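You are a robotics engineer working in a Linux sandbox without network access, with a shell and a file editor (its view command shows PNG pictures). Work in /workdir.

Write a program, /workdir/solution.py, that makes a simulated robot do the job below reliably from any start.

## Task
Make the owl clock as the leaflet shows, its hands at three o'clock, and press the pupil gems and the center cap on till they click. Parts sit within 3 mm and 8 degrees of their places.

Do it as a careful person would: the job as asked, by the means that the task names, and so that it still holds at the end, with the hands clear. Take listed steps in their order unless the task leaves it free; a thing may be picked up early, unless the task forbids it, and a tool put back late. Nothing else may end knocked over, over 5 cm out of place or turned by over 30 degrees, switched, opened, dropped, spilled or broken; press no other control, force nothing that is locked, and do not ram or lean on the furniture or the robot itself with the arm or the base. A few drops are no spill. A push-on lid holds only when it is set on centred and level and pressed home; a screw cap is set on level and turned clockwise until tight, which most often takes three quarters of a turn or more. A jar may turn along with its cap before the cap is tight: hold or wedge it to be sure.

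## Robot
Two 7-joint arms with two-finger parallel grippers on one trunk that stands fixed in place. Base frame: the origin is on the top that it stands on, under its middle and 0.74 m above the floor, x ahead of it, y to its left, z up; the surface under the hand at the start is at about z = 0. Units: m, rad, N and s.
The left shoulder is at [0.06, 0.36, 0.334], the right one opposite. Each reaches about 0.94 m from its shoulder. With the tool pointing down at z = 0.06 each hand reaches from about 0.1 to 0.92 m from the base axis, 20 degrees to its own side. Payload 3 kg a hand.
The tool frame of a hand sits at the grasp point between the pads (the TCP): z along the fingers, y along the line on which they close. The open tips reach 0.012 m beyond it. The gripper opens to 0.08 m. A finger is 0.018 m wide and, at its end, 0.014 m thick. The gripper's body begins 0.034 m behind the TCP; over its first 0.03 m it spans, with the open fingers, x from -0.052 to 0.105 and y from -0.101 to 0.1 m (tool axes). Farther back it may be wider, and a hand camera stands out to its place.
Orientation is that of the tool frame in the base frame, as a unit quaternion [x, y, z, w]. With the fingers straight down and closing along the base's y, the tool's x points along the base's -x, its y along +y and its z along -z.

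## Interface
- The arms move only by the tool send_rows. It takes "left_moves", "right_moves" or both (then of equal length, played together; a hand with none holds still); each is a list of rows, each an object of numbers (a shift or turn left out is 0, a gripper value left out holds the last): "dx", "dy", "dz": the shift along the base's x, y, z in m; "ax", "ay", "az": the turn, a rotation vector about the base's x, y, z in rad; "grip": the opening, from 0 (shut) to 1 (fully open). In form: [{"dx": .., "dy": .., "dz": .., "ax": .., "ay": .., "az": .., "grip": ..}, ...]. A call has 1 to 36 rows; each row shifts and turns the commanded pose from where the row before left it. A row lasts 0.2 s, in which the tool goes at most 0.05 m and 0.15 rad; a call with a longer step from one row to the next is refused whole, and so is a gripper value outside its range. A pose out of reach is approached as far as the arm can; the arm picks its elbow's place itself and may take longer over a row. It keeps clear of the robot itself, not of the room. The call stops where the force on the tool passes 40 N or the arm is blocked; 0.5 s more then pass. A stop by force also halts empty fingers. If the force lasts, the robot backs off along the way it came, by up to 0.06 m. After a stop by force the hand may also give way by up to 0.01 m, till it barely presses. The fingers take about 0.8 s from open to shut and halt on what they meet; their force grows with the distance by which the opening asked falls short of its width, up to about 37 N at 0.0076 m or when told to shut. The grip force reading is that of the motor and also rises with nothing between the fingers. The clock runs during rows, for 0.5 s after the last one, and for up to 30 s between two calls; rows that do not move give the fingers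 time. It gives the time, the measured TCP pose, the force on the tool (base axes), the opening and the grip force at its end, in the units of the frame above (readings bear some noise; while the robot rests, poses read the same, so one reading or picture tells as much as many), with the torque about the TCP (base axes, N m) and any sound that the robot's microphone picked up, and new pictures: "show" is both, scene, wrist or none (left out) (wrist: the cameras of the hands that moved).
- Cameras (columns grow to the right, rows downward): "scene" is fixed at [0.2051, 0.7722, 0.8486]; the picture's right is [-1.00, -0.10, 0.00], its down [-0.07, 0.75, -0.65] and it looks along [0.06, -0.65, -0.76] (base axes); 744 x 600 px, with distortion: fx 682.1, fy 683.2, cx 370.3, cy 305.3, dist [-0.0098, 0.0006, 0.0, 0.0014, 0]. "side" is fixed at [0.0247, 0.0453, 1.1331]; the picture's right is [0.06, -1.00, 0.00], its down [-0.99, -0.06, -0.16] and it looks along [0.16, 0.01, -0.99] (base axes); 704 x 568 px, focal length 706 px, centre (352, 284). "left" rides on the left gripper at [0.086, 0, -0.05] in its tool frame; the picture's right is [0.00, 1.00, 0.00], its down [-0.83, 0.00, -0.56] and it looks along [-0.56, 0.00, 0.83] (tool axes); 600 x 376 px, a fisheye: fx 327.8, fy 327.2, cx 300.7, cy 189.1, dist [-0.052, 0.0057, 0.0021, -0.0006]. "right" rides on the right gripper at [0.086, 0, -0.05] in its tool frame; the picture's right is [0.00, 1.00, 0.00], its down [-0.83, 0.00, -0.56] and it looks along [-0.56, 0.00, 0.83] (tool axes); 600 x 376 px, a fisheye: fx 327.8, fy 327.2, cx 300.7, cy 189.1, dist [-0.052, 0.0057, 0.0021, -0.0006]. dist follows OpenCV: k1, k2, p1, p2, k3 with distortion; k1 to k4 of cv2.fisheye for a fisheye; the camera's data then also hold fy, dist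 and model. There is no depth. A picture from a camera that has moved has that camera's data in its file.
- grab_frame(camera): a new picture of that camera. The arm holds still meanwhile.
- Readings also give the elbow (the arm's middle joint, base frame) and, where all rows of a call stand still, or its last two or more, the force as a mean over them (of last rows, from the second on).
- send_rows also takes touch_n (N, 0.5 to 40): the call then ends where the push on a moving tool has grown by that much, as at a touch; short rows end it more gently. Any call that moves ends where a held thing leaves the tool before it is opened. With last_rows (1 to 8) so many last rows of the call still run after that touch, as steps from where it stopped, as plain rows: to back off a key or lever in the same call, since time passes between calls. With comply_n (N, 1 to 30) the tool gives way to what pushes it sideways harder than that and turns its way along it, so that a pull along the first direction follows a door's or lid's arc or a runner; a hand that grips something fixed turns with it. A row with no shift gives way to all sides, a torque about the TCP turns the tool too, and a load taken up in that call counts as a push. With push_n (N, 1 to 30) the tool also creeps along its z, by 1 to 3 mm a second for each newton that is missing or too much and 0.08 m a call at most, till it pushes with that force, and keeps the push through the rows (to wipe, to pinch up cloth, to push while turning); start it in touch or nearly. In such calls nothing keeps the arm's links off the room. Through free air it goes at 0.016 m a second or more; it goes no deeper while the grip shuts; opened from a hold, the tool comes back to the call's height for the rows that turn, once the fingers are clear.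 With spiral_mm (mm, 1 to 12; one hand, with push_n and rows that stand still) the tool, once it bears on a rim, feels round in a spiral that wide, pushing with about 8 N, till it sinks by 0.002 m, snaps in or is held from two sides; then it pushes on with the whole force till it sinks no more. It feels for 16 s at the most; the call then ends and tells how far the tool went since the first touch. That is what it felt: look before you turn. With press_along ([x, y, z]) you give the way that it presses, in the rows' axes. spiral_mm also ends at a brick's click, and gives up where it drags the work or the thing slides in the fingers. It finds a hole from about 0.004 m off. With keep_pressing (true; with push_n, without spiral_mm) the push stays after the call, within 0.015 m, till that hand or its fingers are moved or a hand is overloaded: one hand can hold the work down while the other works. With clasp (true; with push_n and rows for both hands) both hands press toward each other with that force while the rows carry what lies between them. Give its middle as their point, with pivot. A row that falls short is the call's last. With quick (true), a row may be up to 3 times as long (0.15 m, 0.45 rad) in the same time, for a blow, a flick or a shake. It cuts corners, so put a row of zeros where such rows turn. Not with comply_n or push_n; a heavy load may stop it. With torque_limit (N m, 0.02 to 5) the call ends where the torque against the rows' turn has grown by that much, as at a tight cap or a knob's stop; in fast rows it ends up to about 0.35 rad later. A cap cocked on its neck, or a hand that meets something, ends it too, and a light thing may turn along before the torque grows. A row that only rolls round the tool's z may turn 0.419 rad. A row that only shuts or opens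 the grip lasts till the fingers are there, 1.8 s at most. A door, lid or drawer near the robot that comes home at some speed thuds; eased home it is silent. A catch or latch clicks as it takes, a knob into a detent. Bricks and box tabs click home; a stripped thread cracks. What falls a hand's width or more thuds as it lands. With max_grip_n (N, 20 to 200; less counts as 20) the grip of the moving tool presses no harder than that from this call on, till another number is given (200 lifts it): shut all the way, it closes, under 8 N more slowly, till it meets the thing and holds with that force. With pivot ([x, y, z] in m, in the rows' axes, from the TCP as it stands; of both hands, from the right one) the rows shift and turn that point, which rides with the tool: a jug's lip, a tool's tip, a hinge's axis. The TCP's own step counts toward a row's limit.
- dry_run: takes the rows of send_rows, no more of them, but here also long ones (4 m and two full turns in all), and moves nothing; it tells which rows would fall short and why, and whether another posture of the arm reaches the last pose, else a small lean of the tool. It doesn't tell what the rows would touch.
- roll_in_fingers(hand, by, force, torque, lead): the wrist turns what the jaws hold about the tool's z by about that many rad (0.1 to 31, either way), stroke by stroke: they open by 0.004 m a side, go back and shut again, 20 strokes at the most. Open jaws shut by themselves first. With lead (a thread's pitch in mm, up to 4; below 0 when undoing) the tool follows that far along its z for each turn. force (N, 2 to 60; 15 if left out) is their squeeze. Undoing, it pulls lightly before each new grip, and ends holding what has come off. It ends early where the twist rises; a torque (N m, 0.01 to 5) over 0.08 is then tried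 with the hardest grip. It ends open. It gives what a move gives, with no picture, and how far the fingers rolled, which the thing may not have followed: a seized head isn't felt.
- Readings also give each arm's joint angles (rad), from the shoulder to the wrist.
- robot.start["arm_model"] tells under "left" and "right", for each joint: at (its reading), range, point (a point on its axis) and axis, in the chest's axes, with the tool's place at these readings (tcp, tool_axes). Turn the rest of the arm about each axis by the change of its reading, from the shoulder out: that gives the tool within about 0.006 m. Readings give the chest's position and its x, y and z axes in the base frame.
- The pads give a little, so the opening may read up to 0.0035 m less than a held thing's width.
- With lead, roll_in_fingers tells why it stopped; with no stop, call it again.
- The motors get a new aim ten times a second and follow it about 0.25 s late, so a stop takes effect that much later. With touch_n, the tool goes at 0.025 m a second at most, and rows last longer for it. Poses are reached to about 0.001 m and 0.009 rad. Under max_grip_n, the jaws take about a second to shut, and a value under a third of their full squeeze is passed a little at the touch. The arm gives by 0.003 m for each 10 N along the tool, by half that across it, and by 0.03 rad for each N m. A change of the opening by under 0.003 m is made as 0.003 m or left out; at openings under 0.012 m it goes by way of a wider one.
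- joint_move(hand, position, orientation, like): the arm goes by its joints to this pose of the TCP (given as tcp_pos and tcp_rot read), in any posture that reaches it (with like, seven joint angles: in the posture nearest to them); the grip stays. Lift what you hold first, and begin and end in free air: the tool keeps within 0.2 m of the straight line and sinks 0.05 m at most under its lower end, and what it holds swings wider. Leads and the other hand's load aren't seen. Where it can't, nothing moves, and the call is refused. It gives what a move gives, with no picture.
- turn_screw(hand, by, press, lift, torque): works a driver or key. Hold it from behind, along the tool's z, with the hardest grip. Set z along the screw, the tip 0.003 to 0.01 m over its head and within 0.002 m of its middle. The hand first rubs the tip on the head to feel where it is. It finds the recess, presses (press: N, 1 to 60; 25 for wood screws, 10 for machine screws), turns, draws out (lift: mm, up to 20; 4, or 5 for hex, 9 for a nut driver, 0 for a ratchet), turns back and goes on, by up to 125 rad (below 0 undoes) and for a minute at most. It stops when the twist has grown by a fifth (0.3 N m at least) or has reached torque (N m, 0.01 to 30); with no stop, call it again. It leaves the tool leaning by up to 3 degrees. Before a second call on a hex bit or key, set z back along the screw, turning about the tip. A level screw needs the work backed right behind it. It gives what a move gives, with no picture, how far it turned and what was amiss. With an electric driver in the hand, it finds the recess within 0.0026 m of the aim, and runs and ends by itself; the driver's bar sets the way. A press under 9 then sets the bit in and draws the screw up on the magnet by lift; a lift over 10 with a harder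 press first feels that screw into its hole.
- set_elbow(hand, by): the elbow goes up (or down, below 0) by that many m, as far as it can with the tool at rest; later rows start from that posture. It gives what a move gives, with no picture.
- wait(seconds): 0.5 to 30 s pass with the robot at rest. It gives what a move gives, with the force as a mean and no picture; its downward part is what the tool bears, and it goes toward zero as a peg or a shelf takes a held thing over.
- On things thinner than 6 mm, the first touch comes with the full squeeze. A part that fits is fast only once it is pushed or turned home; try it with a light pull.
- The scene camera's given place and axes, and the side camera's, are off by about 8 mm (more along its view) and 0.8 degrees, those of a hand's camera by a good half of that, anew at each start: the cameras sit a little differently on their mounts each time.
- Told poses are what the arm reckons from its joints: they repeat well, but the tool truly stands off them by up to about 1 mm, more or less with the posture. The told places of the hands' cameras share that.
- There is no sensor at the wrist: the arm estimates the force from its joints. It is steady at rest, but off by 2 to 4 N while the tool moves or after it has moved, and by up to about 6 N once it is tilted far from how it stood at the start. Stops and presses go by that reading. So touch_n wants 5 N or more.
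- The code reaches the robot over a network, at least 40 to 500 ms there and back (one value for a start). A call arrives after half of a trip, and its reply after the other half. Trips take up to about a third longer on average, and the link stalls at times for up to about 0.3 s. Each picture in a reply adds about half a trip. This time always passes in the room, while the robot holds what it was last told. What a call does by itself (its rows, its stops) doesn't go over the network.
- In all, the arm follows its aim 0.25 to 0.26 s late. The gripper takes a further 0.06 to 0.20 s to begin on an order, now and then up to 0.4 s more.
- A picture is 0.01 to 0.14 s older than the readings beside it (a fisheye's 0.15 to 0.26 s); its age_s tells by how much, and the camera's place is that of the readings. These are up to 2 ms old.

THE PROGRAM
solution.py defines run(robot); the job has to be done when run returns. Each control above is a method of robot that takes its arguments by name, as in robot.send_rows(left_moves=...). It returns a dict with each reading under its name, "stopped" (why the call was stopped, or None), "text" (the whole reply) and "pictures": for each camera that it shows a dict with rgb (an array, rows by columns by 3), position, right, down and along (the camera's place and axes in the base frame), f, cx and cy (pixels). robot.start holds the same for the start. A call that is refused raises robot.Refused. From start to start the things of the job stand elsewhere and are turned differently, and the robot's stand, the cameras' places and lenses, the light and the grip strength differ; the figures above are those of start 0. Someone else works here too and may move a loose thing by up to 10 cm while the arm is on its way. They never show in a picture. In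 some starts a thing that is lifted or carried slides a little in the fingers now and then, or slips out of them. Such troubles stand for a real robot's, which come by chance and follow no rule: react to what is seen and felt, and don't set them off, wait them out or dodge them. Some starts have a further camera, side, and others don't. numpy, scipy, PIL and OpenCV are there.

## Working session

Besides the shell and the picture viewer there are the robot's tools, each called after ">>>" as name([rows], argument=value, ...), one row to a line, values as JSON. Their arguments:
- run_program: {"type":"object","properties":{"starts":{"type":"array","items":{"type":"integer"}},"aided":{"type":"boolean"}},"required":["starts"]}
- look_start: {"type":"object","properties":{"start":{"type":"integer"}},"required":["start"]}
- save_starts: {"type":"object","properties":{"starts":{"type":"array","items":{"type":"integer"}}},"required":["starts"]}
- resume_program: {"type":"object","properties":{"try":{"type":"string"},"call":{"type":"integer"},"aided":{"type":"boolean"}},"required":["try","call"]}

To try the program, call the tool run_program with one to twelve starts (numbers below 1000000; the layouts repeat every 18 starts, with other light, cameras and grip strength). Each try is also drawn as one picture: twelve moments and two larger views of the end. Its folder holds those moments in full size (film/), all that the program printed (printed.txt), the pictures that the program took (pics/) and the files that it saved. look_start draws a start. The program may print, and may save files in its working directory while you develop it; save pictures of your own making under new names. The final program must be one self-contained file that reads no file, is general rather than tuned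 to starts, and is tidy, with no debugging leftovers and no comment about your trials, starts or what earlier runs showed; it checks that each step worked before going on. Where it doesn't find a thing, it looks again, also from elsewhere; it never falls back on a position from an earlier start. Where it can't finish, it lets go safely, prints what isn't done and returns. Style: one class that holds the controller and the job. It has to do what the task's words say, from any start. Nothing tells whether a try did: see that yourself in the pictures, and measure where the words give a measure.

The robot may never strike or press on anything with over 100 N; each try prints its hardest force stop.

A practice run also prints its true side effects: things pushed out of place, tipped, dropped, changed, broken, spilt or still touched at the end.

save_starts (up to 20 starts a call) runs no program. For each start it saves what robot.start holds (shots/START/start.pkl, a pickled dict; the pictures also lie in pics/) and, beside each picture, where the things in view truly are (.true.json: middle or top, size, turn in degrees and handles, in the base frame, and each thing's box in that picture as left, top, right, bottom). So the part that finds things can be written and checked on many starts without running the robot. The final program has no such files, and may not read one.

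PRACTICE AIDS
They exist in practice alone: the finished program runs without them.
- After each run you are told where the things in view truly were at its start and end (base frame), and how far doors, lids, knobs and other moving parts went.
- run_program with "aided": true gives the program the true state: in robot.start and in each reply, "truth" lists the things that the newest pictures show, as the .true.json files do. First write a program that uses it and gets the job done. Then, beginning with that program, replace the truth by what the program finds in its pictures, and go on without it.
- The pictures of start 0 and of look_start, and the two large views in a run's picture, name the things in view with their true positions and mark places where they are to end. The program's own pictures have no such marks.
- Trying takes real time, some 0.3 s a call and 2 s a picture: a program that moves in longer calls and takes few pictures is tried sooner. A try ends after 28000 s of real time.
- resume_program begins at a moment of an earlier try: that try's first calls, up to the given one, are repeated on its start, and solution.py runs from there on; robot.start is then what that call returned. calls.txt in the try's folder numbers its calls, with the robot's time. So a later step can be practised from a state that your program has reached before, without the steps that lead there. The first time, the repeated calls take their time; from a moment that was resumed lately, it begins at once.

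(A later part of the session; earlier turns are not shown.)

```bash
cd /workdir && cat src/70_see.py src/75_find.py
```

```text
    # ------------------------------------------------------------------ pictures

    def snap(self, hand):
        """A picture from a hand's camera, once the arm has settled."""
        self.note(self.robot.wait(seconds=0.5))
        return self.picture(self.robot.grab_frame(camera=hand)["pictures"][hand], hand, self.tool(hand), self.opening(hand))

    def picture(self, told, hand, tool, opening):
        axes = Rotation.from_matrix(np.array([told["right"], told["down"], told["along"]]).T).as_matrix()
        rgb = cv2.GaussianBlur(np.asarray(told["rgb"], np.float32), (0, 0), 0.6)
        rim = (rgb.max(2) < 2).astype(np.uint8)
        rim[:3] = rim[-3:] = rim[:, :3] = rim[:, -3:] = 1
        return Record(rgb=rgb, rim=rim, hand=hand, tool=tool, opening=opening, told=self.pose(told["position"], axes),
                      focal=np.array([told["f"], told["fy"]]), middle=np.array([told["cx"], told["cy"]]),
                      bend=np.r_[told["dist"][::-1], 1.0])

    def camera(self, picture):
        """The camera's pose, put right by what is known of its mount."""
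        mount = self.mount[picture.hand]
        return picture.told @ self.pose(mount[:3], self.turn(*mount[3:]))

    def project(self, picture, points):
        camera = self.camera(picture)
        local = (points - camera[:3, 3]) @ camera[:3, :3]
        radius = np.hypot(local[..., 0], local[..., 1]) + 1e-12
        angle = np.minimum(np.arctan2(radius, local[..., 2]), 1.7)
        return local[..., :2] * (angle * np.polyval(picture.bend, angle ** 2) / radius)[..., None] * picture.focal + picture.middle

    def rays(self, picture, pixels):
        """Unit directions, in base axes, in which the camera sees these pixels."""
        flat = (pixels - picture.middle) / picture.focal
        angle = bent = np.linalg.norm(flat, axis=-1, keepdims=True) + 1e-12
        for _ in range(6):
            angle = bent / np.polyval(picture.bend, angle ** 2)
        return np.concatenate([flat / bent * np.sin(angle), np.cos(angle)], -1) @ self.camera(picture)[:3, :3].T

    @staticmethod
    def sample(image, pixels):
        return cv2.remap(image, pixels.astype(np.float32), None, cv2.INTER_LINEAR)

    def hulls(self, picture, solids, pose):
        """The outline of each convex solid: its corners in space and in the picture."""
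        for solid in solids:
            corners = self.placed(pose, solid)
            pixels = self.project(picture, corners)
            order = cv2.convexHull(pixels.astype(np.float32), returnPoints=False)[:, 0]
            yield corners[order], pixels[order]

    def shadow(self, picture, solids, pose, margin=0):
        """The pixels that these solids cover, with a margin in pixels."""
        mask = np.zeros(picture.rgb.shape[:2], np.uint8)
        for _, pixels in self.hulls(picture, solids, pose):
            outline = np.round(8 * pixels).astype(np.int32)
            cv2.fillConvexPoly(mask, outline, 1, shift=3)
            if margin:
                cv2.polylines(mask, [outline], True, 1, 2 * margin, shift=3)
        return mask

    def cue(self, picture, look, rgb):
        """How much these colours have this look: dark, light, coloured, paler than wood, or like a kind of part."""
        rgb = np.log(rgb * self.gains[picture.hand] + 6)
        if look in ("dark", "light"):
            return rgb.mean(-1) * (1.5 if look == "light" else -1.5)
        chroma = rgb @ CHROMA
        if look == "coloured":
            return np.linalg.norm(chroma, axis=-1)
        if look == "pale":
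            return -3.5 * np.clip(chroma[..., 0], 0.1, 0.5)
        hue, spread, least, full = COLOURS[look]
        off = (np.degrees(np.arctan2(chroma[..., 1], chroma[..., 0])) - hue + 180) % 360 - 180
        return np.clip((np.linalg.norm(chroma, axis=-1) - least) / (full - least), 0, 1) * np.clip(2 - np.abs(off) / spread, 0, 1)

    def blind(self, picture):
        """The pixels that show the camera's own fingers, or nothing."""
        return self.shadow(picture, self.fingers(picture.opening), picture.tool, 4) | picture.rim

    def contour(self, picture, model, pose, blind):
        """Points on the visible outlines of a model's layers, with their outward normals in the picture."""
        facing = self.camera(picture)[:3, 3] - pose[:3, 3]
        facing = pose[:3, 2] @ facing / np.linalg.norm(facing)
        for look, solids in model[::-1]:
            if np.ptp(solids[0][:, 2]) == 0 and facing < 0.3:
                continue
            points, normals = [], []
            for corners, pixels in self.hulls(picture, solids, pose):
                sides = np.roll(pixels, -1, 0) - pixels
                length = np.linalg.norm(sides, axis=1)
                ends = np.cumsum(length)
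                along = np.linspace(0, ends[-1], int(ends[-1] / max(2.0, ends[-1] / 120)) + 2)[1:-1]
                side = np.searchsorted(ends, along)
                share = ((ends[side] - along) / length[side])[:, None]
                points.append(share * corners[side] + (1 - share) * corners[(side + 1) % len(corners)])
                normals.append(sides[side, ::-1] * [1, -1] / length[side, None])
            points, normals = np.vstack(points), np.vstack(normals)
            if len(points):
                pixels, own = self.project(picture, points), self.shadow(picture, solids, pose)
                clear = self.sample(1 - blind, pixels[None])[0] > self.sample(own, (pixels + 2.5 * normals)[None])[0]
                if clear.any():
                    yield look, points[clear], normals[clear], pixels[clear]
            blind = blind | self.shadow(picture, solids, pose, 2)

    def edges(self, picture, model, pose, reach, blind):
        """For each outline point: its place, its normal, and where along that the edge is seen (or nan)."""
        steps = np.arange(-reach - 1.5, reach + 2, 0.5)
        found = [np.zeros((0, 6))]
        for look, points, normals, pixels in self.contour(picture, model, pose, blind):
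            profile = self.sample(picture.rgb, pixels[:, None] + steps[:, None] * normals[:, None])
            cue = self.cue(picture, look, profile)
            if look in COLOURS and self.lean(pose) > 0.6:
                shade = self.cue(picture, "dark", profile)
                cue = np.maximum(cue, np.clip(1.5 * (shade - shade.min(1, keepdims=True)) - 0.5, 0, 0.9))
            slope = np.linalg.norm(profile[:, 2:] - profile[:, :-2], axis=2)
            before, peak, after = slope[:, 1:-3], slope[:, 2:-2], slope[:, 3:-1]
            rise = cue[:, :-6] - cue[:, 6:]
            score = np.where((peak >= before) & (peak > after) & (rise > 0.25), rise * np.sqrt(peak), 0)
            best = np.arange(len(score)), (score / (1 + (steps[3:-3] / reach) ** 2)).argmax(1)
            shift = steps[3:-3][best[1]] + 0.25 * (before - after)[best] / np.minimum((before + after - 2 * peak)[best], -1e-6)
            found.append(np.c_[points, normals, np.where(score[best] > 0, shift + (pixels * normals).sum(1), np.nan)])
        found = np.vstack(found)
        return found[:, :3], found[:, 3:5], found[:, 5]

    def fit(self, model, pose, pictures, slack, reaches=(10, 5, 3, 2), cover=None, axes=np.eye(3), calibrate=False):
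        """Moves a model till its outlines lie on the pictures' edges.

        `slack` is how far it may be off, along and about `axes`; `cover` gives for each picture the pixels that other
        things hide. Returns the pose, the share of the outline that is borne out and the number of points that are.
        """
        start, count = pose, len(pictures)
        frame = np.kron(np.eye(2), axes)
        stiffness = np.diag(np.r_[np.zeros(6), (MOUNT_SLACK if calibrate else np.full(6, 1e-7)) ** -2.0,
                                  np.tile([(0.3 * MM) ** -2] * 3 + [0.2 ** -2], count)])
        stiffness[:6, :6] = frame @ np.diag(np.asarray(slack, float) ** -2) @ frame.T
        extra = np.zeros((count, 4))
        hidden = [self.blind(picture) | (cover[k] if cover else 0) for k, picture in enumerate(pictures)]
        for reach in reaches:
            seen = []
            for k, picture in enumerate(pictures):
                shifted = self.moved(pose, extra[k, :3])
                points, normals, edge = self.edges(picture, model, shifted, reach, hidden[k])
                seen.append((self.placed(np.linalg.inv(shifted), points), normals, edge))
            for _ in range(3):
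                mount = self.mount[pictures[0].hand]
                curvature = stiffness.copy()
                pull = -stiffness @ np.r_[self.offset(start, pose), mount * calibrate, extra.ravel()]
                misses = []
                for k, (picture, (points, normals, edge)) in enumerate(zip(pictures, seen)):
                    points, camera = self.placed(pose, points) + extra[k, :3], self.camera(picture)
                    along = (self.project(picture, points + 1e-5 * np.eye(4, 3)[:, None]) * normals).sum(2)
                    gradient, miss = (along[:3] - along[3]).T / 1e-5, np.nan_to_num(edge - along[3] - extra[k, 3], nan=1e3)
                    slope = np.zeros((len(points), len(pull)))
                    slope[:, :12] = np.c_[gradient, np.cross(points - pose[:3, 3], gradient), -gradient @ picture.told[:3, :3],
                                          -np.cross(points - camera[:3, 3], gradient) @ picture.told[:3, :3]]
                    slope[:, 12 + 4 * k:16 + 4 * k] = np.c_[gradient, np.ones(len(points))]
                    weight = 2 / (1 + (miss / (0.4 * reach)) ** 2) ** 2
                    curvature += slope.T * weight @ slope
                    pull += slope.T @ (weight * miss)
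                    misses.append(miss)
                step = np.linalg.solve(curvature, pull)
                pose, extra = self.moved(pose, step[:3], step[3:6]), extra + step[12:].reshape(count, 4)
                self.mount[pictures[0].hand] = mount + step[6:12] * calibrate
        good = np.abs(np.concatenate(misses)) < 1.0
        return Record(pose=pose, support=good.sum() / max(len(good), 1), points=good.sum(), misses=misses, extra=extra)

    # ------------------------------------------------------------------ finding things

    def spread_over(self, pictures, look, points):
        """The pictures' mean cue at a grid of points; where none shows a point, the mean of all."""
        total, count = np.zeros((2, *points.shape[:2]), np.float32)
        for picture in pictures:
            pixels = self.project(picture, points)
            shown = self.sample(1 - self.blind(picture), pixels)
            total += shown * self.cue(picture, look, self.sample(picture.rgb, pixels))
            count += shown
        return np.where(count > 0, total / np.maximum(count, 1), total.sum() / max(count.sum(), 1))

    def spot(self, model, level, pictures, headings):
        """Where a large flat thing is, roughly, by matching its plan with the pictures."""
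        cell, corner = 3 * MM, np.array([-0.05, -0.6])
        grid = np.dstack([*(np.mgrid[:250, :430] * cell + corner[:, None, None]), np.full((250, 430), level)])
        seen, best = self.spread_over(pictures, model[0][0], grid), []
        for heading in headings:
            pose = self.pose(axes=self.turn(z=heading))
            extent = self.placed(pose, np.vstack(model[0][1]))[:, :2]
            low, shape = extent.min(0) - 0.015, (np.ptp(extent, axis=0) / cell + 10).astype(int)
            plan = sum(sign * self.plan_view(solids, pose, cell, low, shape).astype(np.float32)
                       for sign, (_, solids) in zip((1, -1), model))
            _, match, _, at = cv2.minMaxLoc(cv2.matchTemplate(seen, plan, cv2.TM_CCOEFF_NORMED))
            best.append((match, self.moved(pose, [*(corner + cell * np.array(at[::-1]) - low), level])))
        return max(best, key=lambda option: option[0])[1]

    def whereabouts(self, part, picture):
        return picture.tool @ part.hold if part is self.held else part.pose

    @staticmethod
    def alike(look, other):
        """Whether two colours are near enough in hue to be taken for one another."""
        return look in COLOURS and other in COLOURS and np.cos(np.radians(COLOURS[look][0] - COLOURS[other][0])) > 0.3

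    def cover(self, picture, height, but=None):
        """The pixels in which things that stand higher than `height` may hide something."""
        mask = np.zeros_like(picture.rim)
        for part in self.parts:
            pose = self.whereabouts(part, picture)
            if part is not but and pose[2, 3] + 8 * MM > height:
                mask |= self.shadow(picture, part.kind.solids, pose, 3)
        if DIAL_TOP - 5 * MM > height:
            mask |= self.shadow(picture, self.body[0][1], self.owl, 3)
        return mask

    def fit_owl(self, pictures, pose, reaches=(10, 5, 3, 2)):
        """Measures the owl's pose anew; false if the pictures don't show it there."""
        cover = [self.cover(picture, DIAL_TOP) for picture in pictures]
        fit = self.fit(self.body, self.laid(pose, DIAL_TOP), pictures, FLAT * [1, 1, 2, 1, 1, 1], reaches, cover)
        if fit.support > 0.55 and fit.points > 80:
            self.owl = fit.pose
            for part in self.parts:
                part.pose = self.owl @ self.seat(part.step) if part.step else part.pose
        return self.owl is fit.pose

    def fit_part(self, part, pose, pictures, slack, reaches=(10, 5, 3, 2), axes=np.eye(3)):
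        cover = [self.cover(picture, pose[2, 3] + 4 * MM, part) for picture in pictures]
        slack = slack * ([1, 1, 1, 0.3, 0.3, 0.01] if part.kind.round else 1)
        return self.fit(part.kind.model, pose, pictures, slack, reaches, cover, axes)

    def spot_owl(self, picture):
        pose = self.spot(self.body, DIAL_TOP, [picture], np.radians(np.arange(-180, 180, 10)))
        return self.fit_owl([picture], pose, (14, 8, 5, 3, 2))

    def spot_board(self, pictures):
        """Measures the board and the leaflet's ends, and takes the board's colour to balance the cameras."""
        slab = [self.solid(self.box(-160, 160, -330, 330), 0)]
        model = [("pale", slab)]
        pose = self.spot(model, BOARD_TOP, pictures, [0.0])
        cover = [self.cover(picture, 0) for picture in pictures]
        self.board = Record(solids=slab, pose=self.fit(model, pose, pictures, FLAT * [1, 1, 0.1, 1, 1, 0.1], cover=cover).pose)
        self.wall = self.board.pose[1, 3] - WALL_DISTANCE
        y, z = np.meshgrid(np.arange(-0.7, 0.8, 0.005), [0.02, 0.035, 0.05, 0.065])
        pale = self.spread_over(pictures, "pale", np.dstack([LEAFLET_FOOT + 0.008 + z / LEAFLET_SLOPE, y, z])).mean(0)
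        run = np.convolve(pale - pale.mean(), np.ones(round(LEAFLET_WIDTH / 0.005)), "same")
        middle = y[0, np.where(np.abs(y[0] - self.board.pose[1, 3]) < 0.15, run, -np.inf).argmax()]
        self.leaflet = middle + np.array([-1, 1]) * (LEAFLET_WIDTH / 2 + 0.01)

    def balance(self, picture):
        """Sets a camera's colour gains so that the board round the owl has its usual colour."""
        pixels = self.project(picture, self.placed(self.board.pose, self.solid(self.circle(125, count=200), 0)))[None]
        shown = self.sample(1 - (self.blind(picture) | self.cover(picture, 0)), pixels) > 0
        if shown.sum() > 20:
            white = np.median(self.sample(picture.rgb, pixels)[shown], 0) / BOARD_COLOUR
            self.gains[picture.hand] = white.mean() / white

    def blobs(self, picture, kind, but=None):
        """Patches of a kind's colour and about its size that no other known thing accounts for."""
        cue = self.cue(picture, kind.look, picture.rgb)
        if kind.look == "dark":
            cue -= cv2.morphologyEx(cue, cv2.MORPH_OPEN, np.ones((75, 75))) + 0.6
        known = self.blind(picture)
        if kind.look == "dark":
            known |= self.cover(picture, -1, but)
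        if kind.look in ("dark", "gold", "orange", "yellow"):
            known |= self.shadow(picture, self.body[-1][1], self.owl, 3)
        for part in self.parts:
            if part is not but and self.alike(kind.look, part.kind.look):
                known |= self.shadow(picture, part.kind.solids, self.whereabouts(part, picture), 2)
        count, labels, stats, middles = cv2.connectedComponentsWithStats((cue > 0.5).astype(np.uint8) & ~known)
        lens, found = self.camera(picture)[:3, 3], []
        for label, ray in zip(range(1, count), self.rays(picture, middles[1:])):
            reach = (lens[2] - 0.012) / max(-ray[2], 1e-3)
            place, size = lens + reach * ray, stats[label, 4] * (reach / picture.focal[0]) ** 2 / kind.area
            if 0.35 < size < 2.2 and reach < 0.7 and -0.1 < place[0] < LEAFLET_FOOT + 0.01 and place[1] > self.wall:
                mask = labels == label
                if kind.look != "dark" or self.cue(picture, "coloured", np.median(picture.rgb[mask], 0)) < 0.5:
                    found.append(Record(picture=picture, mask=mask.astype(np.uint8), lens=lens, ray=ray, place=place))
        return found

    def level(self, place):
        """The height of the table or the board at a place."""
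        local = self.placed(np.linalg.inv(self.board.pose), place)
        return BOARD_TOP if (np.abs(local[:2]) < self.board.solids[0].max(0)[:2]).all() else 0.0

    def recognise(self, kind, blobs, but=None):
        """The pose that best explains these blobs of one part: lying flat, unless it clearly lies otherwise."""
        across = [np.eye(3) - np.outer(blob.ray, blob.ray) for blob in blobs]
        middle = np.linalg.solve(sum(across) + 0.01 * np.outer(UP, UP), sum(a @ b.lens for a, b in zip(across, blobs)) + 0.01 * 0.012 * UP)
        leans = [(0, 0)] + [(0.4, 0), (-0.4, 0), (0, 0.4), (0, -0.4), (0.9, 0), (-0.9, 0), (1.57, 0), (-1.57, 0)] * (len(blobs) > 1)
        headings = np.radians(np.arange(0, 180 if kind.round else 360, 12))
        turns = np.array([self.turn(z=heading) @ self.turn(*lean) for lean in leans for heading in headings])
        misfit = np.zeros(len(turns))
        for blob in blobs:
            pixels = self.project(blob.picture, middle + (kind.cloud - kind.middle) @ turns.transpose(0, 2, 1)).astype(np.float32)
            outline = max(cv2.findContours(blob.mask, cv2.RETR_EXTERNAL, cv2.CHAIN_APPROX_NONE)[0], key=len)[:, 0]
            outline = outline[::len(outline) // 40 + 1].astype(np.float32)
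            misfit += self.sample(cv2.distanceTransform(1 - blob.mask, cv2.DIST_L2, 3), pixels).mean(1)
            misfit += np.sqrt(((pixels[:, :, None] - outline) ** 2).sum(3).min(1)).mean(1)
        pictures = [blob.picture for blob in blobs]
        cover = [self.cover(picture, middle[2] - 2 * MM, but) for picture in pictures]

        def best(order, tries, flat):
            fits, tried = [], []
            for turn in turns[order]:
                if len(fits) < tries and all(np.trace(turn.T @ other) < 2.7 for other in tried):
                    tried.append(turn)
                    pose = self.pose(middle - turn @ kind.middle, turn)
                    pose[2, 3] = self.level(middle) if flat else pose[2, 3]
                    fits.append(self.fit(kind.model, pose, pictures, FLAT if flat else ANY_WAY, (8, 5, 3, 2), cover))
                    fits[-1].flat = flat
            return max(fits, key=lambda fit: fit.support)

        flat = best(np.argsort(misfit[:len(headings)]), 1 if kind.round else 3, True)
        if len(blobs) == 1 or flat.support > 0.93:
            return flat
        free = best(np.argsort(misfit), 4, False)
        free.pose[2, 3] -= min(self.placed(free.pose, kind.skin)[:, 2].min() + MM, 0)
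        if self.lean(free.pose) < 0.04:
            free.pose, free.flat = self.laid(free.pose, free.pose[2, 3]), True
        return free if free.support > flat.support + (0.15 if kind.round else 0.06) else flat

    def shows(self, picture, part):
        """How much of a part's colour is where it is believed to be, or nan if that place isn't well in view."""
        clear = self.shadow(picture, part.kind.model[0][1], part.pose)
        whole = clear.sum()
        clear &= ~(self.blind(picture) | self.cover(picture, part.pose[2, 3] + 4 * MM, part))
        if clear.sum() < max(0.7 * whole, 150):
            return np.nan
        cue = self.cue(picture, part.kind.look, picture.rgb[clear > 0])
        if part.kind.look == "dark":
            around = self.shadow(picture, part.kind.solids, part.pose, 12) > clear
            cue -= np.percentile(self.cue(picture, "dark", picture.rgb[around]), 20) + 0.4
        return (cue > 0.4).mean()

    def notice(self, picture, least=0.4):
        """Forgets loose parts that have left their place, and takes in missing ones that the picture shows."""
        for part in [part for part in self.parts if not part.step and part is not self.held]:
            if self.shows(picture, part) < 0.15:
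                self.forget(part)
        for name, kind in self.kinds.items():
            if self.missing(name):
                fits = [self.recognise(kind, [blob]) for blob in self.blobs(picture, kind)[:6]]
                for fit in sorted(fits, key=lambda fit: -fit.support)[:self.missing(name)]:
                    if fit.support > least * (1 + self.doubts(fit.pose)):
                        self.parts.append(Record(name=name, kind=kind, pose=fit.pose, flat=True, step=None))

    def doubts(self, pose):
        """How often a part was looked for in vain at about this place."""
        return sum(np.linalg.norm(place - pose[:3, 3]) < 0.02 for place in self.doubted)

    def missing(self, name):
        return sum(step.name == name for step in STEPS) - sum(part.name == name for part in self.parts)

    def loose(self, name):
        return [part for part in self.parts if part.name == name and not part.step]

    def forget(self, part):
        self.parts = [other for other in self.parts if other is not part]
```

```bash
cd /workdir && cat src/80_plan.py src/82_look.py
```

```text
    # ------------------------------------------------------------------ choosing a grasp

    def seat(self, step):
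        """Where a step's part belongs, in the owl's frame."""
        return self.pose(np.array(step.place) * MM, self.turn(z=np.radians(step.turn)))

    @staticmethod
    def stances(heading, pitch, roll=0.0):
        """Tool poses at the origin, fingers down, turned by these angles; a pitch above 0 lifts the camera."""
        angles = np.column_stack(np.broadcast_arrays(heading, roll, pitch))
        poses = np.tile(np.eye(4), (len(angles), 1, 1))
        poses[:, :3, :3] = Rotation.from_euler("ZXY", angles).as_matrix() @ DOWN
        return poses

    def terrain(self, middle, but=None, cell=MM, half=0.18):
        """A map of the heights round a place, with all that is known but one part."""
        corner, shape = middle[:2] - half, (round(2 * half / cell),) * 2
        x, y = np.mgrid[:shape[0], :shape[1]] * cell + corner[:, None, None]
        heights = np.where((y > self.leaflet[0]) & (y < self.leaflet[1]), np.maximum(x - LEAFLET_FOOT, 0) * LEAFLET_SLOPE, 0)
        things = [(self.board.solids, self.board.pose)] + [(solids, self.owl) for _, solids in (self.body[0], *self.body[-2:])]
        for solids, pose in things + [(part.kind.solids, part.pose) for part in self.parts if part is not but]:
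            for solid in solids:
                heights = np.maximum(heights, self.plan_view([solid], pose, cell, corner, shape) * self.placed(pose, solid)[:, 2].max())
        return Record(corner=corner, cell=cell, heights=heights.astype(np.float32))

    def headroom(self, terrain, poses, points, margin):
        """For each pose, the least height of these points over all that lies within a margin of them."""
        size = 2 * round(margin / terrain.cell) + 1
        heights = cv2.dilate(terrain.heights, cv2.getStructuringElement(cv2.MORPH_ELLIPSE, (size, size)))
        points = points @ poses[:, :3, :3].transpose(0, 2, 1) + poses[:, None, :3, 3]
        cells = np.clip(np.round((points[..., :2] - terrain.corner) / terrain.cell).astype(int), 0, len(heights) - 1)
        return (points[..., 2] - heights[cells[..., 0], cells[..., 1]]).min(1)

    def gripper_room(self, terrain, poses, widths):
        """How far the gripper could sink from each pose, with its fingers round a part of that width."""
        across = [-9, -4.5, 0, 4.5, 9]
        finger = np.vstack([self.lattice(across, [-3, 1, 5, 9, 12], [TIP / MM]), self.lattice(across, [-3, 8, 18], [-10]),
                            self.lattice([-11, 0, 11], [0, 14, 27], [-32])]) * MM
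        fingers = finger + (np.reshape(widths, (-1, 1, 1)) / 2 + JAW_GAP) * np.array([0, 1, 0])
        body = np.vstack([self.lattice(np.linspace(-32, 32, 5), np.linspace(-101, 101, 14), [-34]),
                          self.lattice([-52], [-40, -20, 0, 20, 40], [-55]), self.lattice([72, 88, 105], [-20, 0, 20], [-36])]) * MM
        return np.minimum(self.headroom(terrain, poses, np.concatenate([fingers, fingers * [1, -1, 1]], 1), 2 * MM),
                          self.headroom(terrain, poses, body, 7 * MM) - 4 * MM)

    def grasps(self, part):
        """Ways to hold a part where it lies, cheapest first; an exact one holds it truly enough to set it on its seat."""
        kind = part.kind
        walls = self.placed(part.pose, np.concatenate([kind.walls, kind.walls[:, ::-1]]))
        levellings, lifts = [0] if part.flat else [0, 0.35, 0.7], [0, 2 * MM]
        grip, pitch, slide, levelling, lift = self.lattice(range(len(walls)), PITCHES, np.array([0, 4, -4, 7, -7]) * MM, levellings, lifts).T
        walls = walls[grip.astype(int)]
        span = walls[:, 1, 0] - walls[:, 0, 0]
        widths = np.linalg.norm(span, axis=1)
        slant, heading = np.arcsin(np.clip(span[:, 2] / widths, -1, 1)), np.arctan2(-span[:, 0], span[:, 1])
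        poses = self.stances(heading, pitch, slant * (1 - levelling))
        corner = np.c_[np.sign(pitch) * -PAD * np.minimum(np.abs(pitch) / 0.8, 1) + slide, 0 * pitch, np.full(len(grip), TIP)]
        depth = np.maximum(WALL / 2 - TIP_GAP - PAD * np.abs(np.sin(pitch)) * (1 - np.abs(pitch)), 0.6 * WALL * np.sin(self.lean(part.pose)))
        poses[:, :3, 3] = walls.mean((1, 2)) - UP * depth[:, None] - np.einsum("nij,nj->ni", poses[:, :3, :3], corner)
        poses[:, 2, 3] += np.maximum(0.8 * TIP_GAP - self.gripper_room(self.terrain(part.pose[:3, 3], part), poses, widths), 0) + lift

        def local(points):
            return (points - poses[:, None, :3, 3]) @ poses[:, :3, :3]

        pad = local(walls.reshape(len(grip), -1, 3))
        held = ((np.abs(pad[..., 0]) < PAD) & (pad[..., 2] < TIP - MM)).reshape(len(grip), 2, -1).mean(2).min(1)
        skin = np.abs(local(self.placed(part.pose, kind.skin)) - [0, 0, TIP - 0.03])
        fouled = ((skin[..., 0] < PAD + 1.2 * MM) & (skin[..., 2] < 0.0305) & (skin[..., 1] > widths[:, None] / 2 + 3.5 * MM)).any(1)
        true = grip % len(kind.walls) < kind.true_grips
        costs = 1.5 * np.abs(pitch) + 150 * np.abs(slide) + 5 * np.maximum(0.7 - held, 0) + np.abs(slant) * (1 + 4 * levelling) + 200 * lift + ~true
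        costs[fouled | (held < 0.35) | (np.abs(slant) > 0.7)] = np.inf
        variants = len(levellings) * len(lifts)
        best = costs.reshape(-1, variants).argmin(1) + np.arange(0, len(grip), variants)
        best = best[np.argsort(costs[best])][:np.isfinite(costs[best]).sum()]
        exact = true & (np.abs(pitch) < 0.36) & (np.abs(slide) < 5 * MM) & part.flat
        return [Record(pose=poses[k], width=widths[k], cost=costs[k], exact=exact[k],
                       hold=np.linalg.inv(poses[k]) @ self.moved(part.pose, (0, 0, 0), -slant[k] * levelling[k] * self.turn(z=heading[k])[:, 0]))
                for k in best]

    def ways(self, hand, options):
        """The options (each with a tool pose and a cost) that an arm can come straight down to, easiest first."""
        if not options:
            return []
        poses = np.array([option.pose for option in options])
        low, strain = self.postures(hand, poses)
        poses[:, 2, 3] = np.maximum(poses[:, 2, 3] + 0.06, TRAVEL_HEIGHT)
        high, arrived = self.solve(hand, poses, low, 15)
        strain = np.where(arrived, np.maximum(strain, self.strain(hand, high)), np.inf)
        ways = [Record(**vars(option), hand=hand, above=high[k], total=option.cost + strain[k] + self.setbacks(hand, option.pose))
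                for k, option in enumerate(options) if strain[k] < CRAMPED]
        return sorted(ways, key=lambda way: way.total)

    def seatings(self, part, grasp, step):
        """Tool poses that set a part, held so, on its seat."""
        seat = self.owl @ self.seat(step)
        poses = np.array([seat @ self.pose(axes=self.turn(z=turn)) @ np.linalg.inv(grasp.hold) for turn in (HEADINGS if part.kind.round else [0])])
        room = self.gripper_room(self.terrain(seat[:3, 3], part), poses, grasp.width)
        return [Record(pose=pose, cost=0.1 * (1 + pose[0, 0])) for pose in poses[room > 0.2 * TIP_GAP]]

    def clearings(self, part):
        """A few roomy places on the board, in easy reach, where the part can be laid down, with their maps."""
        terrain = self.terrain(self.board.pose[:3, 3], part, 4 * MM, 0.36)
        room = cv2.distanceTransform((np.abs(terrain.heights - self.board.pose[2, 3]) < MM).astype(np.uint8), cv2.DIST_L2, 5) * 4 * MM
        x, y = np.mgrid[:len(room), :len(room)] * 4 * MM + terrain.corner[:, None, None]
        reach = np.linalg.norm(part.kind.skin, axis=1).max()
        worth, places = np.minimum(room, reach + 0.035) - 0.15 * np.abs(x - 0.33) - 0.04 * np.abs(y), []
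        for _ in range(2):
            at = np.unravel_index(worth.argmax(), worth.shape)
            places.append(np.array([x[at], y[at], self.board.pose[2, 3]]))
            worth[np.hypot(x - x[at], y - y[at]) < 0.08] = -1
        return [(place, self.terrain(place, part)) for place in places]

    def layings(self, part, grasp, step, clearings):
        """Tool poses that lay a part, held so, on the board: face up if it can be, and turned much as on the owl."""
        heading, pitch = self.lattice(HEADINGS, PITCHES).T
        poses = self.stances(heading, pitch)
        lying = poses @ grasp.hold
        lean = np.arccos(np.clip(lying[:, 2, 2], -1, 1))
        askew = np.abs(np.angle(np.exp(1j * (np.arctan2(lying[:, 1, 0], lying[:, 0, 0]) - self.heading(self.owl @ self.seat(step))))))
        costs = 3 * lean + 5 * (lean > 0.9) + 0.3 * np.abs(pitch) + 0.2 * askew * (not part.kind.round) + 0.1 * (1 + poses[:, 0, 0])
        lowest = (part.kind.skin @ lying[:, 2, :3].T).min(0) + lying[:, 2, 3]
        options = []
        for place, terrain in clearings:
            poses[:, :3, 3] = place - np.c_[lying[:, :2, 3], lowest]
            drop = -np.minimum(self.gripper_room(terrain, poses, grasp.width) - 0.3 * TIP_GAP,
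                               self.headroom(terrain, poses @ grasp.hold, part.kind.skin, 8 * MM))
            options += [Record(pose=self.moved(poses[k], UP * drop[k]), cost=costs[k] + 200 * drop[k]) for k in np.flatnonzero(drop < 7 * MM)]
        return sorted(options, key=lambda option: option.cost)[:16]

    def plan(self, part, step, detour):
        """The easiest grasp that takes the part to its seat or, at the cost `detour`, to a better place on the board."""
        grasps, clearings, best, least = self.grasps(part), self.clearings(part), None, np.inf
        for batch in (grasps[first:first + 24] for first in range(0, len(grasps), 24)):
            picks = [way for hand in HANDS if batch[0].cost < least for way in self.ways(hand, batch)]
            for pick in sorted(picks, key=lambda pick: pick.total + 0.3 * (pick.hand != self.active))[:8]:
                for final in (True, False)[not pick.exact:]:
                    cost = pick.total + 0.3 * (pick.hand != self.active) + detour * (not final)
                    if cost + 0.15 < least:
                        options = self.seatings(part, pick, step) if final else self.layings(part, pick, step, clearings)
                        cost += min((way.total for way in self.ways(pick.hand, options)), default=np.inf)
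                        if cost < least:
                            best, least = Record(**vars(pick), final=final), cost
        return best

    def setbacks(self, hand, pose):
        """An added cost for poses like those that this arm failed to reach."""
        return 3 * sum(arm == hand and np.linalg.norm(self.offset(failed, pose) * [1, 1, 1, 0.15, 0.15, 0.15]) < 0.04
                       for arm, failed in self.failures)

    # ------------------------------------------------------------------ looking

    def look(self, place, distance, hands=HANDS, unlike=(), slant=0.4):
        """A picture of a place, from a side and with a turn of the hand unlike those of earlier pictures; or None."""
        heading, pitch, far = self.lattice(HEADINGS, [-0.1, 0.15, 0.4, 0.7], [distance, distance + 0.06]).T
        poses = self.stances(heading, pitch)
        gaze = poses[:, :3, :3] @ GAZE
        poses[:, :3, 3] = place - gaze * far[:, None] - poses[:, :3, :3] @ LENS
        poses[:, 2, 3] = np.maximum(poses[:, 2, 3], TRAVEL_HEIGHT)
        costs = 2 * np.abs(np.arccos(-gaze[:, 2]) - slant) + 8 * (far - distance)
        for earlier in unlike:
            costs += 8 * np.maximum(0.5 - np.arccos(np.clip(gaze @ earlier.told[:3, 2], -1, 1)), 0)
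            costs += 0.5 * np.maximum(poses[:, :3, 1] @ earlier.tool[:3, 1], 0)
        ways = []
        for hand in [self.active] if self.held else hands:
            angles, strain = self.postures(hand, poses)
            effort = 0.1 * np.abs(angles - self.joints(hand)).max(1) if hand == self.active else 0.6
            ways += [Record(total=total, hand=hand, above=angles[k], pose=poses[k])
                     for k, total in enumerate(costs + strain + effort) if np.isfinite(total)]
        for _ in ways[:6]:
            way = min(ways, key=lambda way: way.total + self.setbacks(way.hand, way.pose))
            if self.reach(way):
                return self.snap(way.hand)
        return None

    def find_owl(self, hands=HANDS):
        """Looks for the owl from several places; the picture that shows it, or None."""
        pictures = []
        for y in (0.05 if self.owl is None else self.owl[1, 3], 0.2, -0.1, 0.35, -0.25):
            picture = self.look(np.array([0.32, y, 0.0]), 0.4, hands, pictures[-1:], 0.15)
            if picture is not None:
                pictures.append(picture)
                if self.spot_owl(picture):
                    return picture
        return None

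    def calibrate(self, hand):
        """Measures how a camera sits on its hand, from four sides of the owl."""
        for _ in range(4):
            pictures = []
            for distance, slant in ((0.2, 0.3), (0.16, 0.55), (0.16, 0.55), (0.17, 0.4)):
                pictures += filter(None, [self.look(self.placed(self.owl, [0.02, 0, 0]), distance, [hand], pictures, slant)])
            if len(pictures) > 2 and self.spot_owl(pictures[-1]):
                start = self.laid(self.owl, DIAL_TOP)
                fit = self.fit(self.body, start, pictures, FLAT, (20, 12, 6, 3, 2, 2), calibrate=True)
                if min(np.mean(np.abs(misses) < 1) for misses in fit.misses) > 0.6:
                    self.owl = fit.pose
                    return True
            self.mount[hand] = np.zeros(6)
            self.find_owl([hand])
        return False

    def survey(self):
        """Finds the owl and the board, calibrates both cameras and takes stock of the parts."""
        first = self.find_owl(["left"])
        if first is None:
            return False
        self.spot_board([first])
        for hand, side in zip(HANDS, (1, -1)):
            if not self.calibrate(hand):
                return False
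            places = self.board.pose[:3, 3] + np.array([[-0.05, 0, 0], [0, 0.22 * side, 0]])
            pictures = list(filter(None, [self.look(place, 0.36, [hand], slant=0.15) for place in places]))
            if hand == "left":
                self.spot_board(pictures)
            for picture in pictures:
                self.balance(picture)
                self.notice(picture)
        return True

    def search(self, name, near):
        """Looks for a missing part, first near a place and then all over the table, twice."""
        places = [near] + [self.board.pose[:3, 3] + [x, y, 0] for x in (0.02, -0.19) for y in (0, 0.25, -0.25)]
        seen = [[] for _ in places]
        for least in (0.25, 0.05):
            for place, pictures in zip(places, seen):
                picture = self.look(place * [1, 1, 0], 0.28, unlike=pictures, slant=0.2)
                if picture is not None:
                    pictures.append(picture)
                    self.keep_track(picture, least)
                    if self.loose(name):
                        return

    def keep_track(self, picture, least=0.4):
        """Brings the owl and the loose parts up to date with a picture."""
        in_view = self.sample(1 - self.blind(picture), self.project(picture, self.owl[None, None, :3, 3])).any()
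        if in_view and not self.fit_owl([picture], self.owl):
            self.spot_owl(picture)
        self.notice(picture, least)

    def inspect(self, part):
        """Measures how a part lies from two close views; forgets it if it isn't there."""
        blobs, pictures, least = [], [], max(0.7 - 0.1 * self.doubts(part.pose), 0.5)
        for _ in range(4):
            place = blobs[-1].place if blobs else self.placed(part.pose, part.kind.middle)
            picture = self.look(place, 0.18, [pictures[0].hand] if len(pictures) == 1 else HANDS, pictures)
            if picture is None:
                continue
            pictures.append(picture)
            near = sorted(self.blobs(picture, part.kind, part), key=lambda blob: np.linalg.norm(blob.place - place))
            blobs = blobs[-1:] + near[:1] if near and np.linalg.norm(near[0].place - place) < 0.13 else []
            if len(blobs) == 2:
                fit = self.recognise(part.kind, blobs, part)
                if fit.support > least:
                    part.pose, part.flat = fit.pose, fit.flat
                    self.keep_track(picture)
                    return True
            elif not blobs and len(pictures) > 1:
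                break
        self.doubted.append(part.pose[:3, 3])
        self.forget(part)
        return False

    def blade_turn(self, part, seat, picture):
        """How far from its seat's direction the picture shows a clock hand's blade; 0 if it shows none."""
        blade = self.solid(self.lattice(np.linspace(15, 27, 7), [-2, 0, 2]), 1.6)
        turns = np.radians(np.arange(-180, 180, 3))
        points = np.array([self.placed(self.moved(seat, 0, UP * turn), blade) for turn in turns])
        cue = self.cue(picture, part.kind.look, self.sample(picture.rgb, self.project(picture, points))).mean(1)
        return turns[(cue - 0.001 * np.abs(turns)).argmax()] * (cue.max() > 0.6)

    def seated(self, part, step, picture):
        """Whether the picture shows the part down on its seat; notes how far it is turned there."""
        if picture is None or not self.fit_owl([picture], self.owl):
            return False
        seat = self.owl @ self.seat(step)
        turn = self.blade_turn(part, seat, picture) if step.name in POINTERS else 0
        fit = self.fit_part(part, self.moved(seat, 0, UP * turn), [picture], PEGGED, (6, 3, 2))
        off = self.offset(self.moved(seat, 0, UP * turn), fit.pose)
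        part.askew = turn + off[5]
        borne_out = fit.points > 15 and fit.support > (0.3 if step.click and part.fast else 0.6)
        return borne_out and np.linalg.norm(off[:3]) < 2.5 * MM and np.linalg.norm(off[3:5]) < 0.09

    def confirm(self, part, step):
        """Checks a part that was just put on, if need be from another side too, and counts it as fitted if it is home."""
        first = self.snap(self.active)
        if self.seated(part, step, first) or self.seated(part, step, self.look(part.pose[:3, 3], 0.18, unlike=[first], slant=0.6)):
            part.step, part.pose = step, self.owl @ self.seat(step)
        return part.step is step
```

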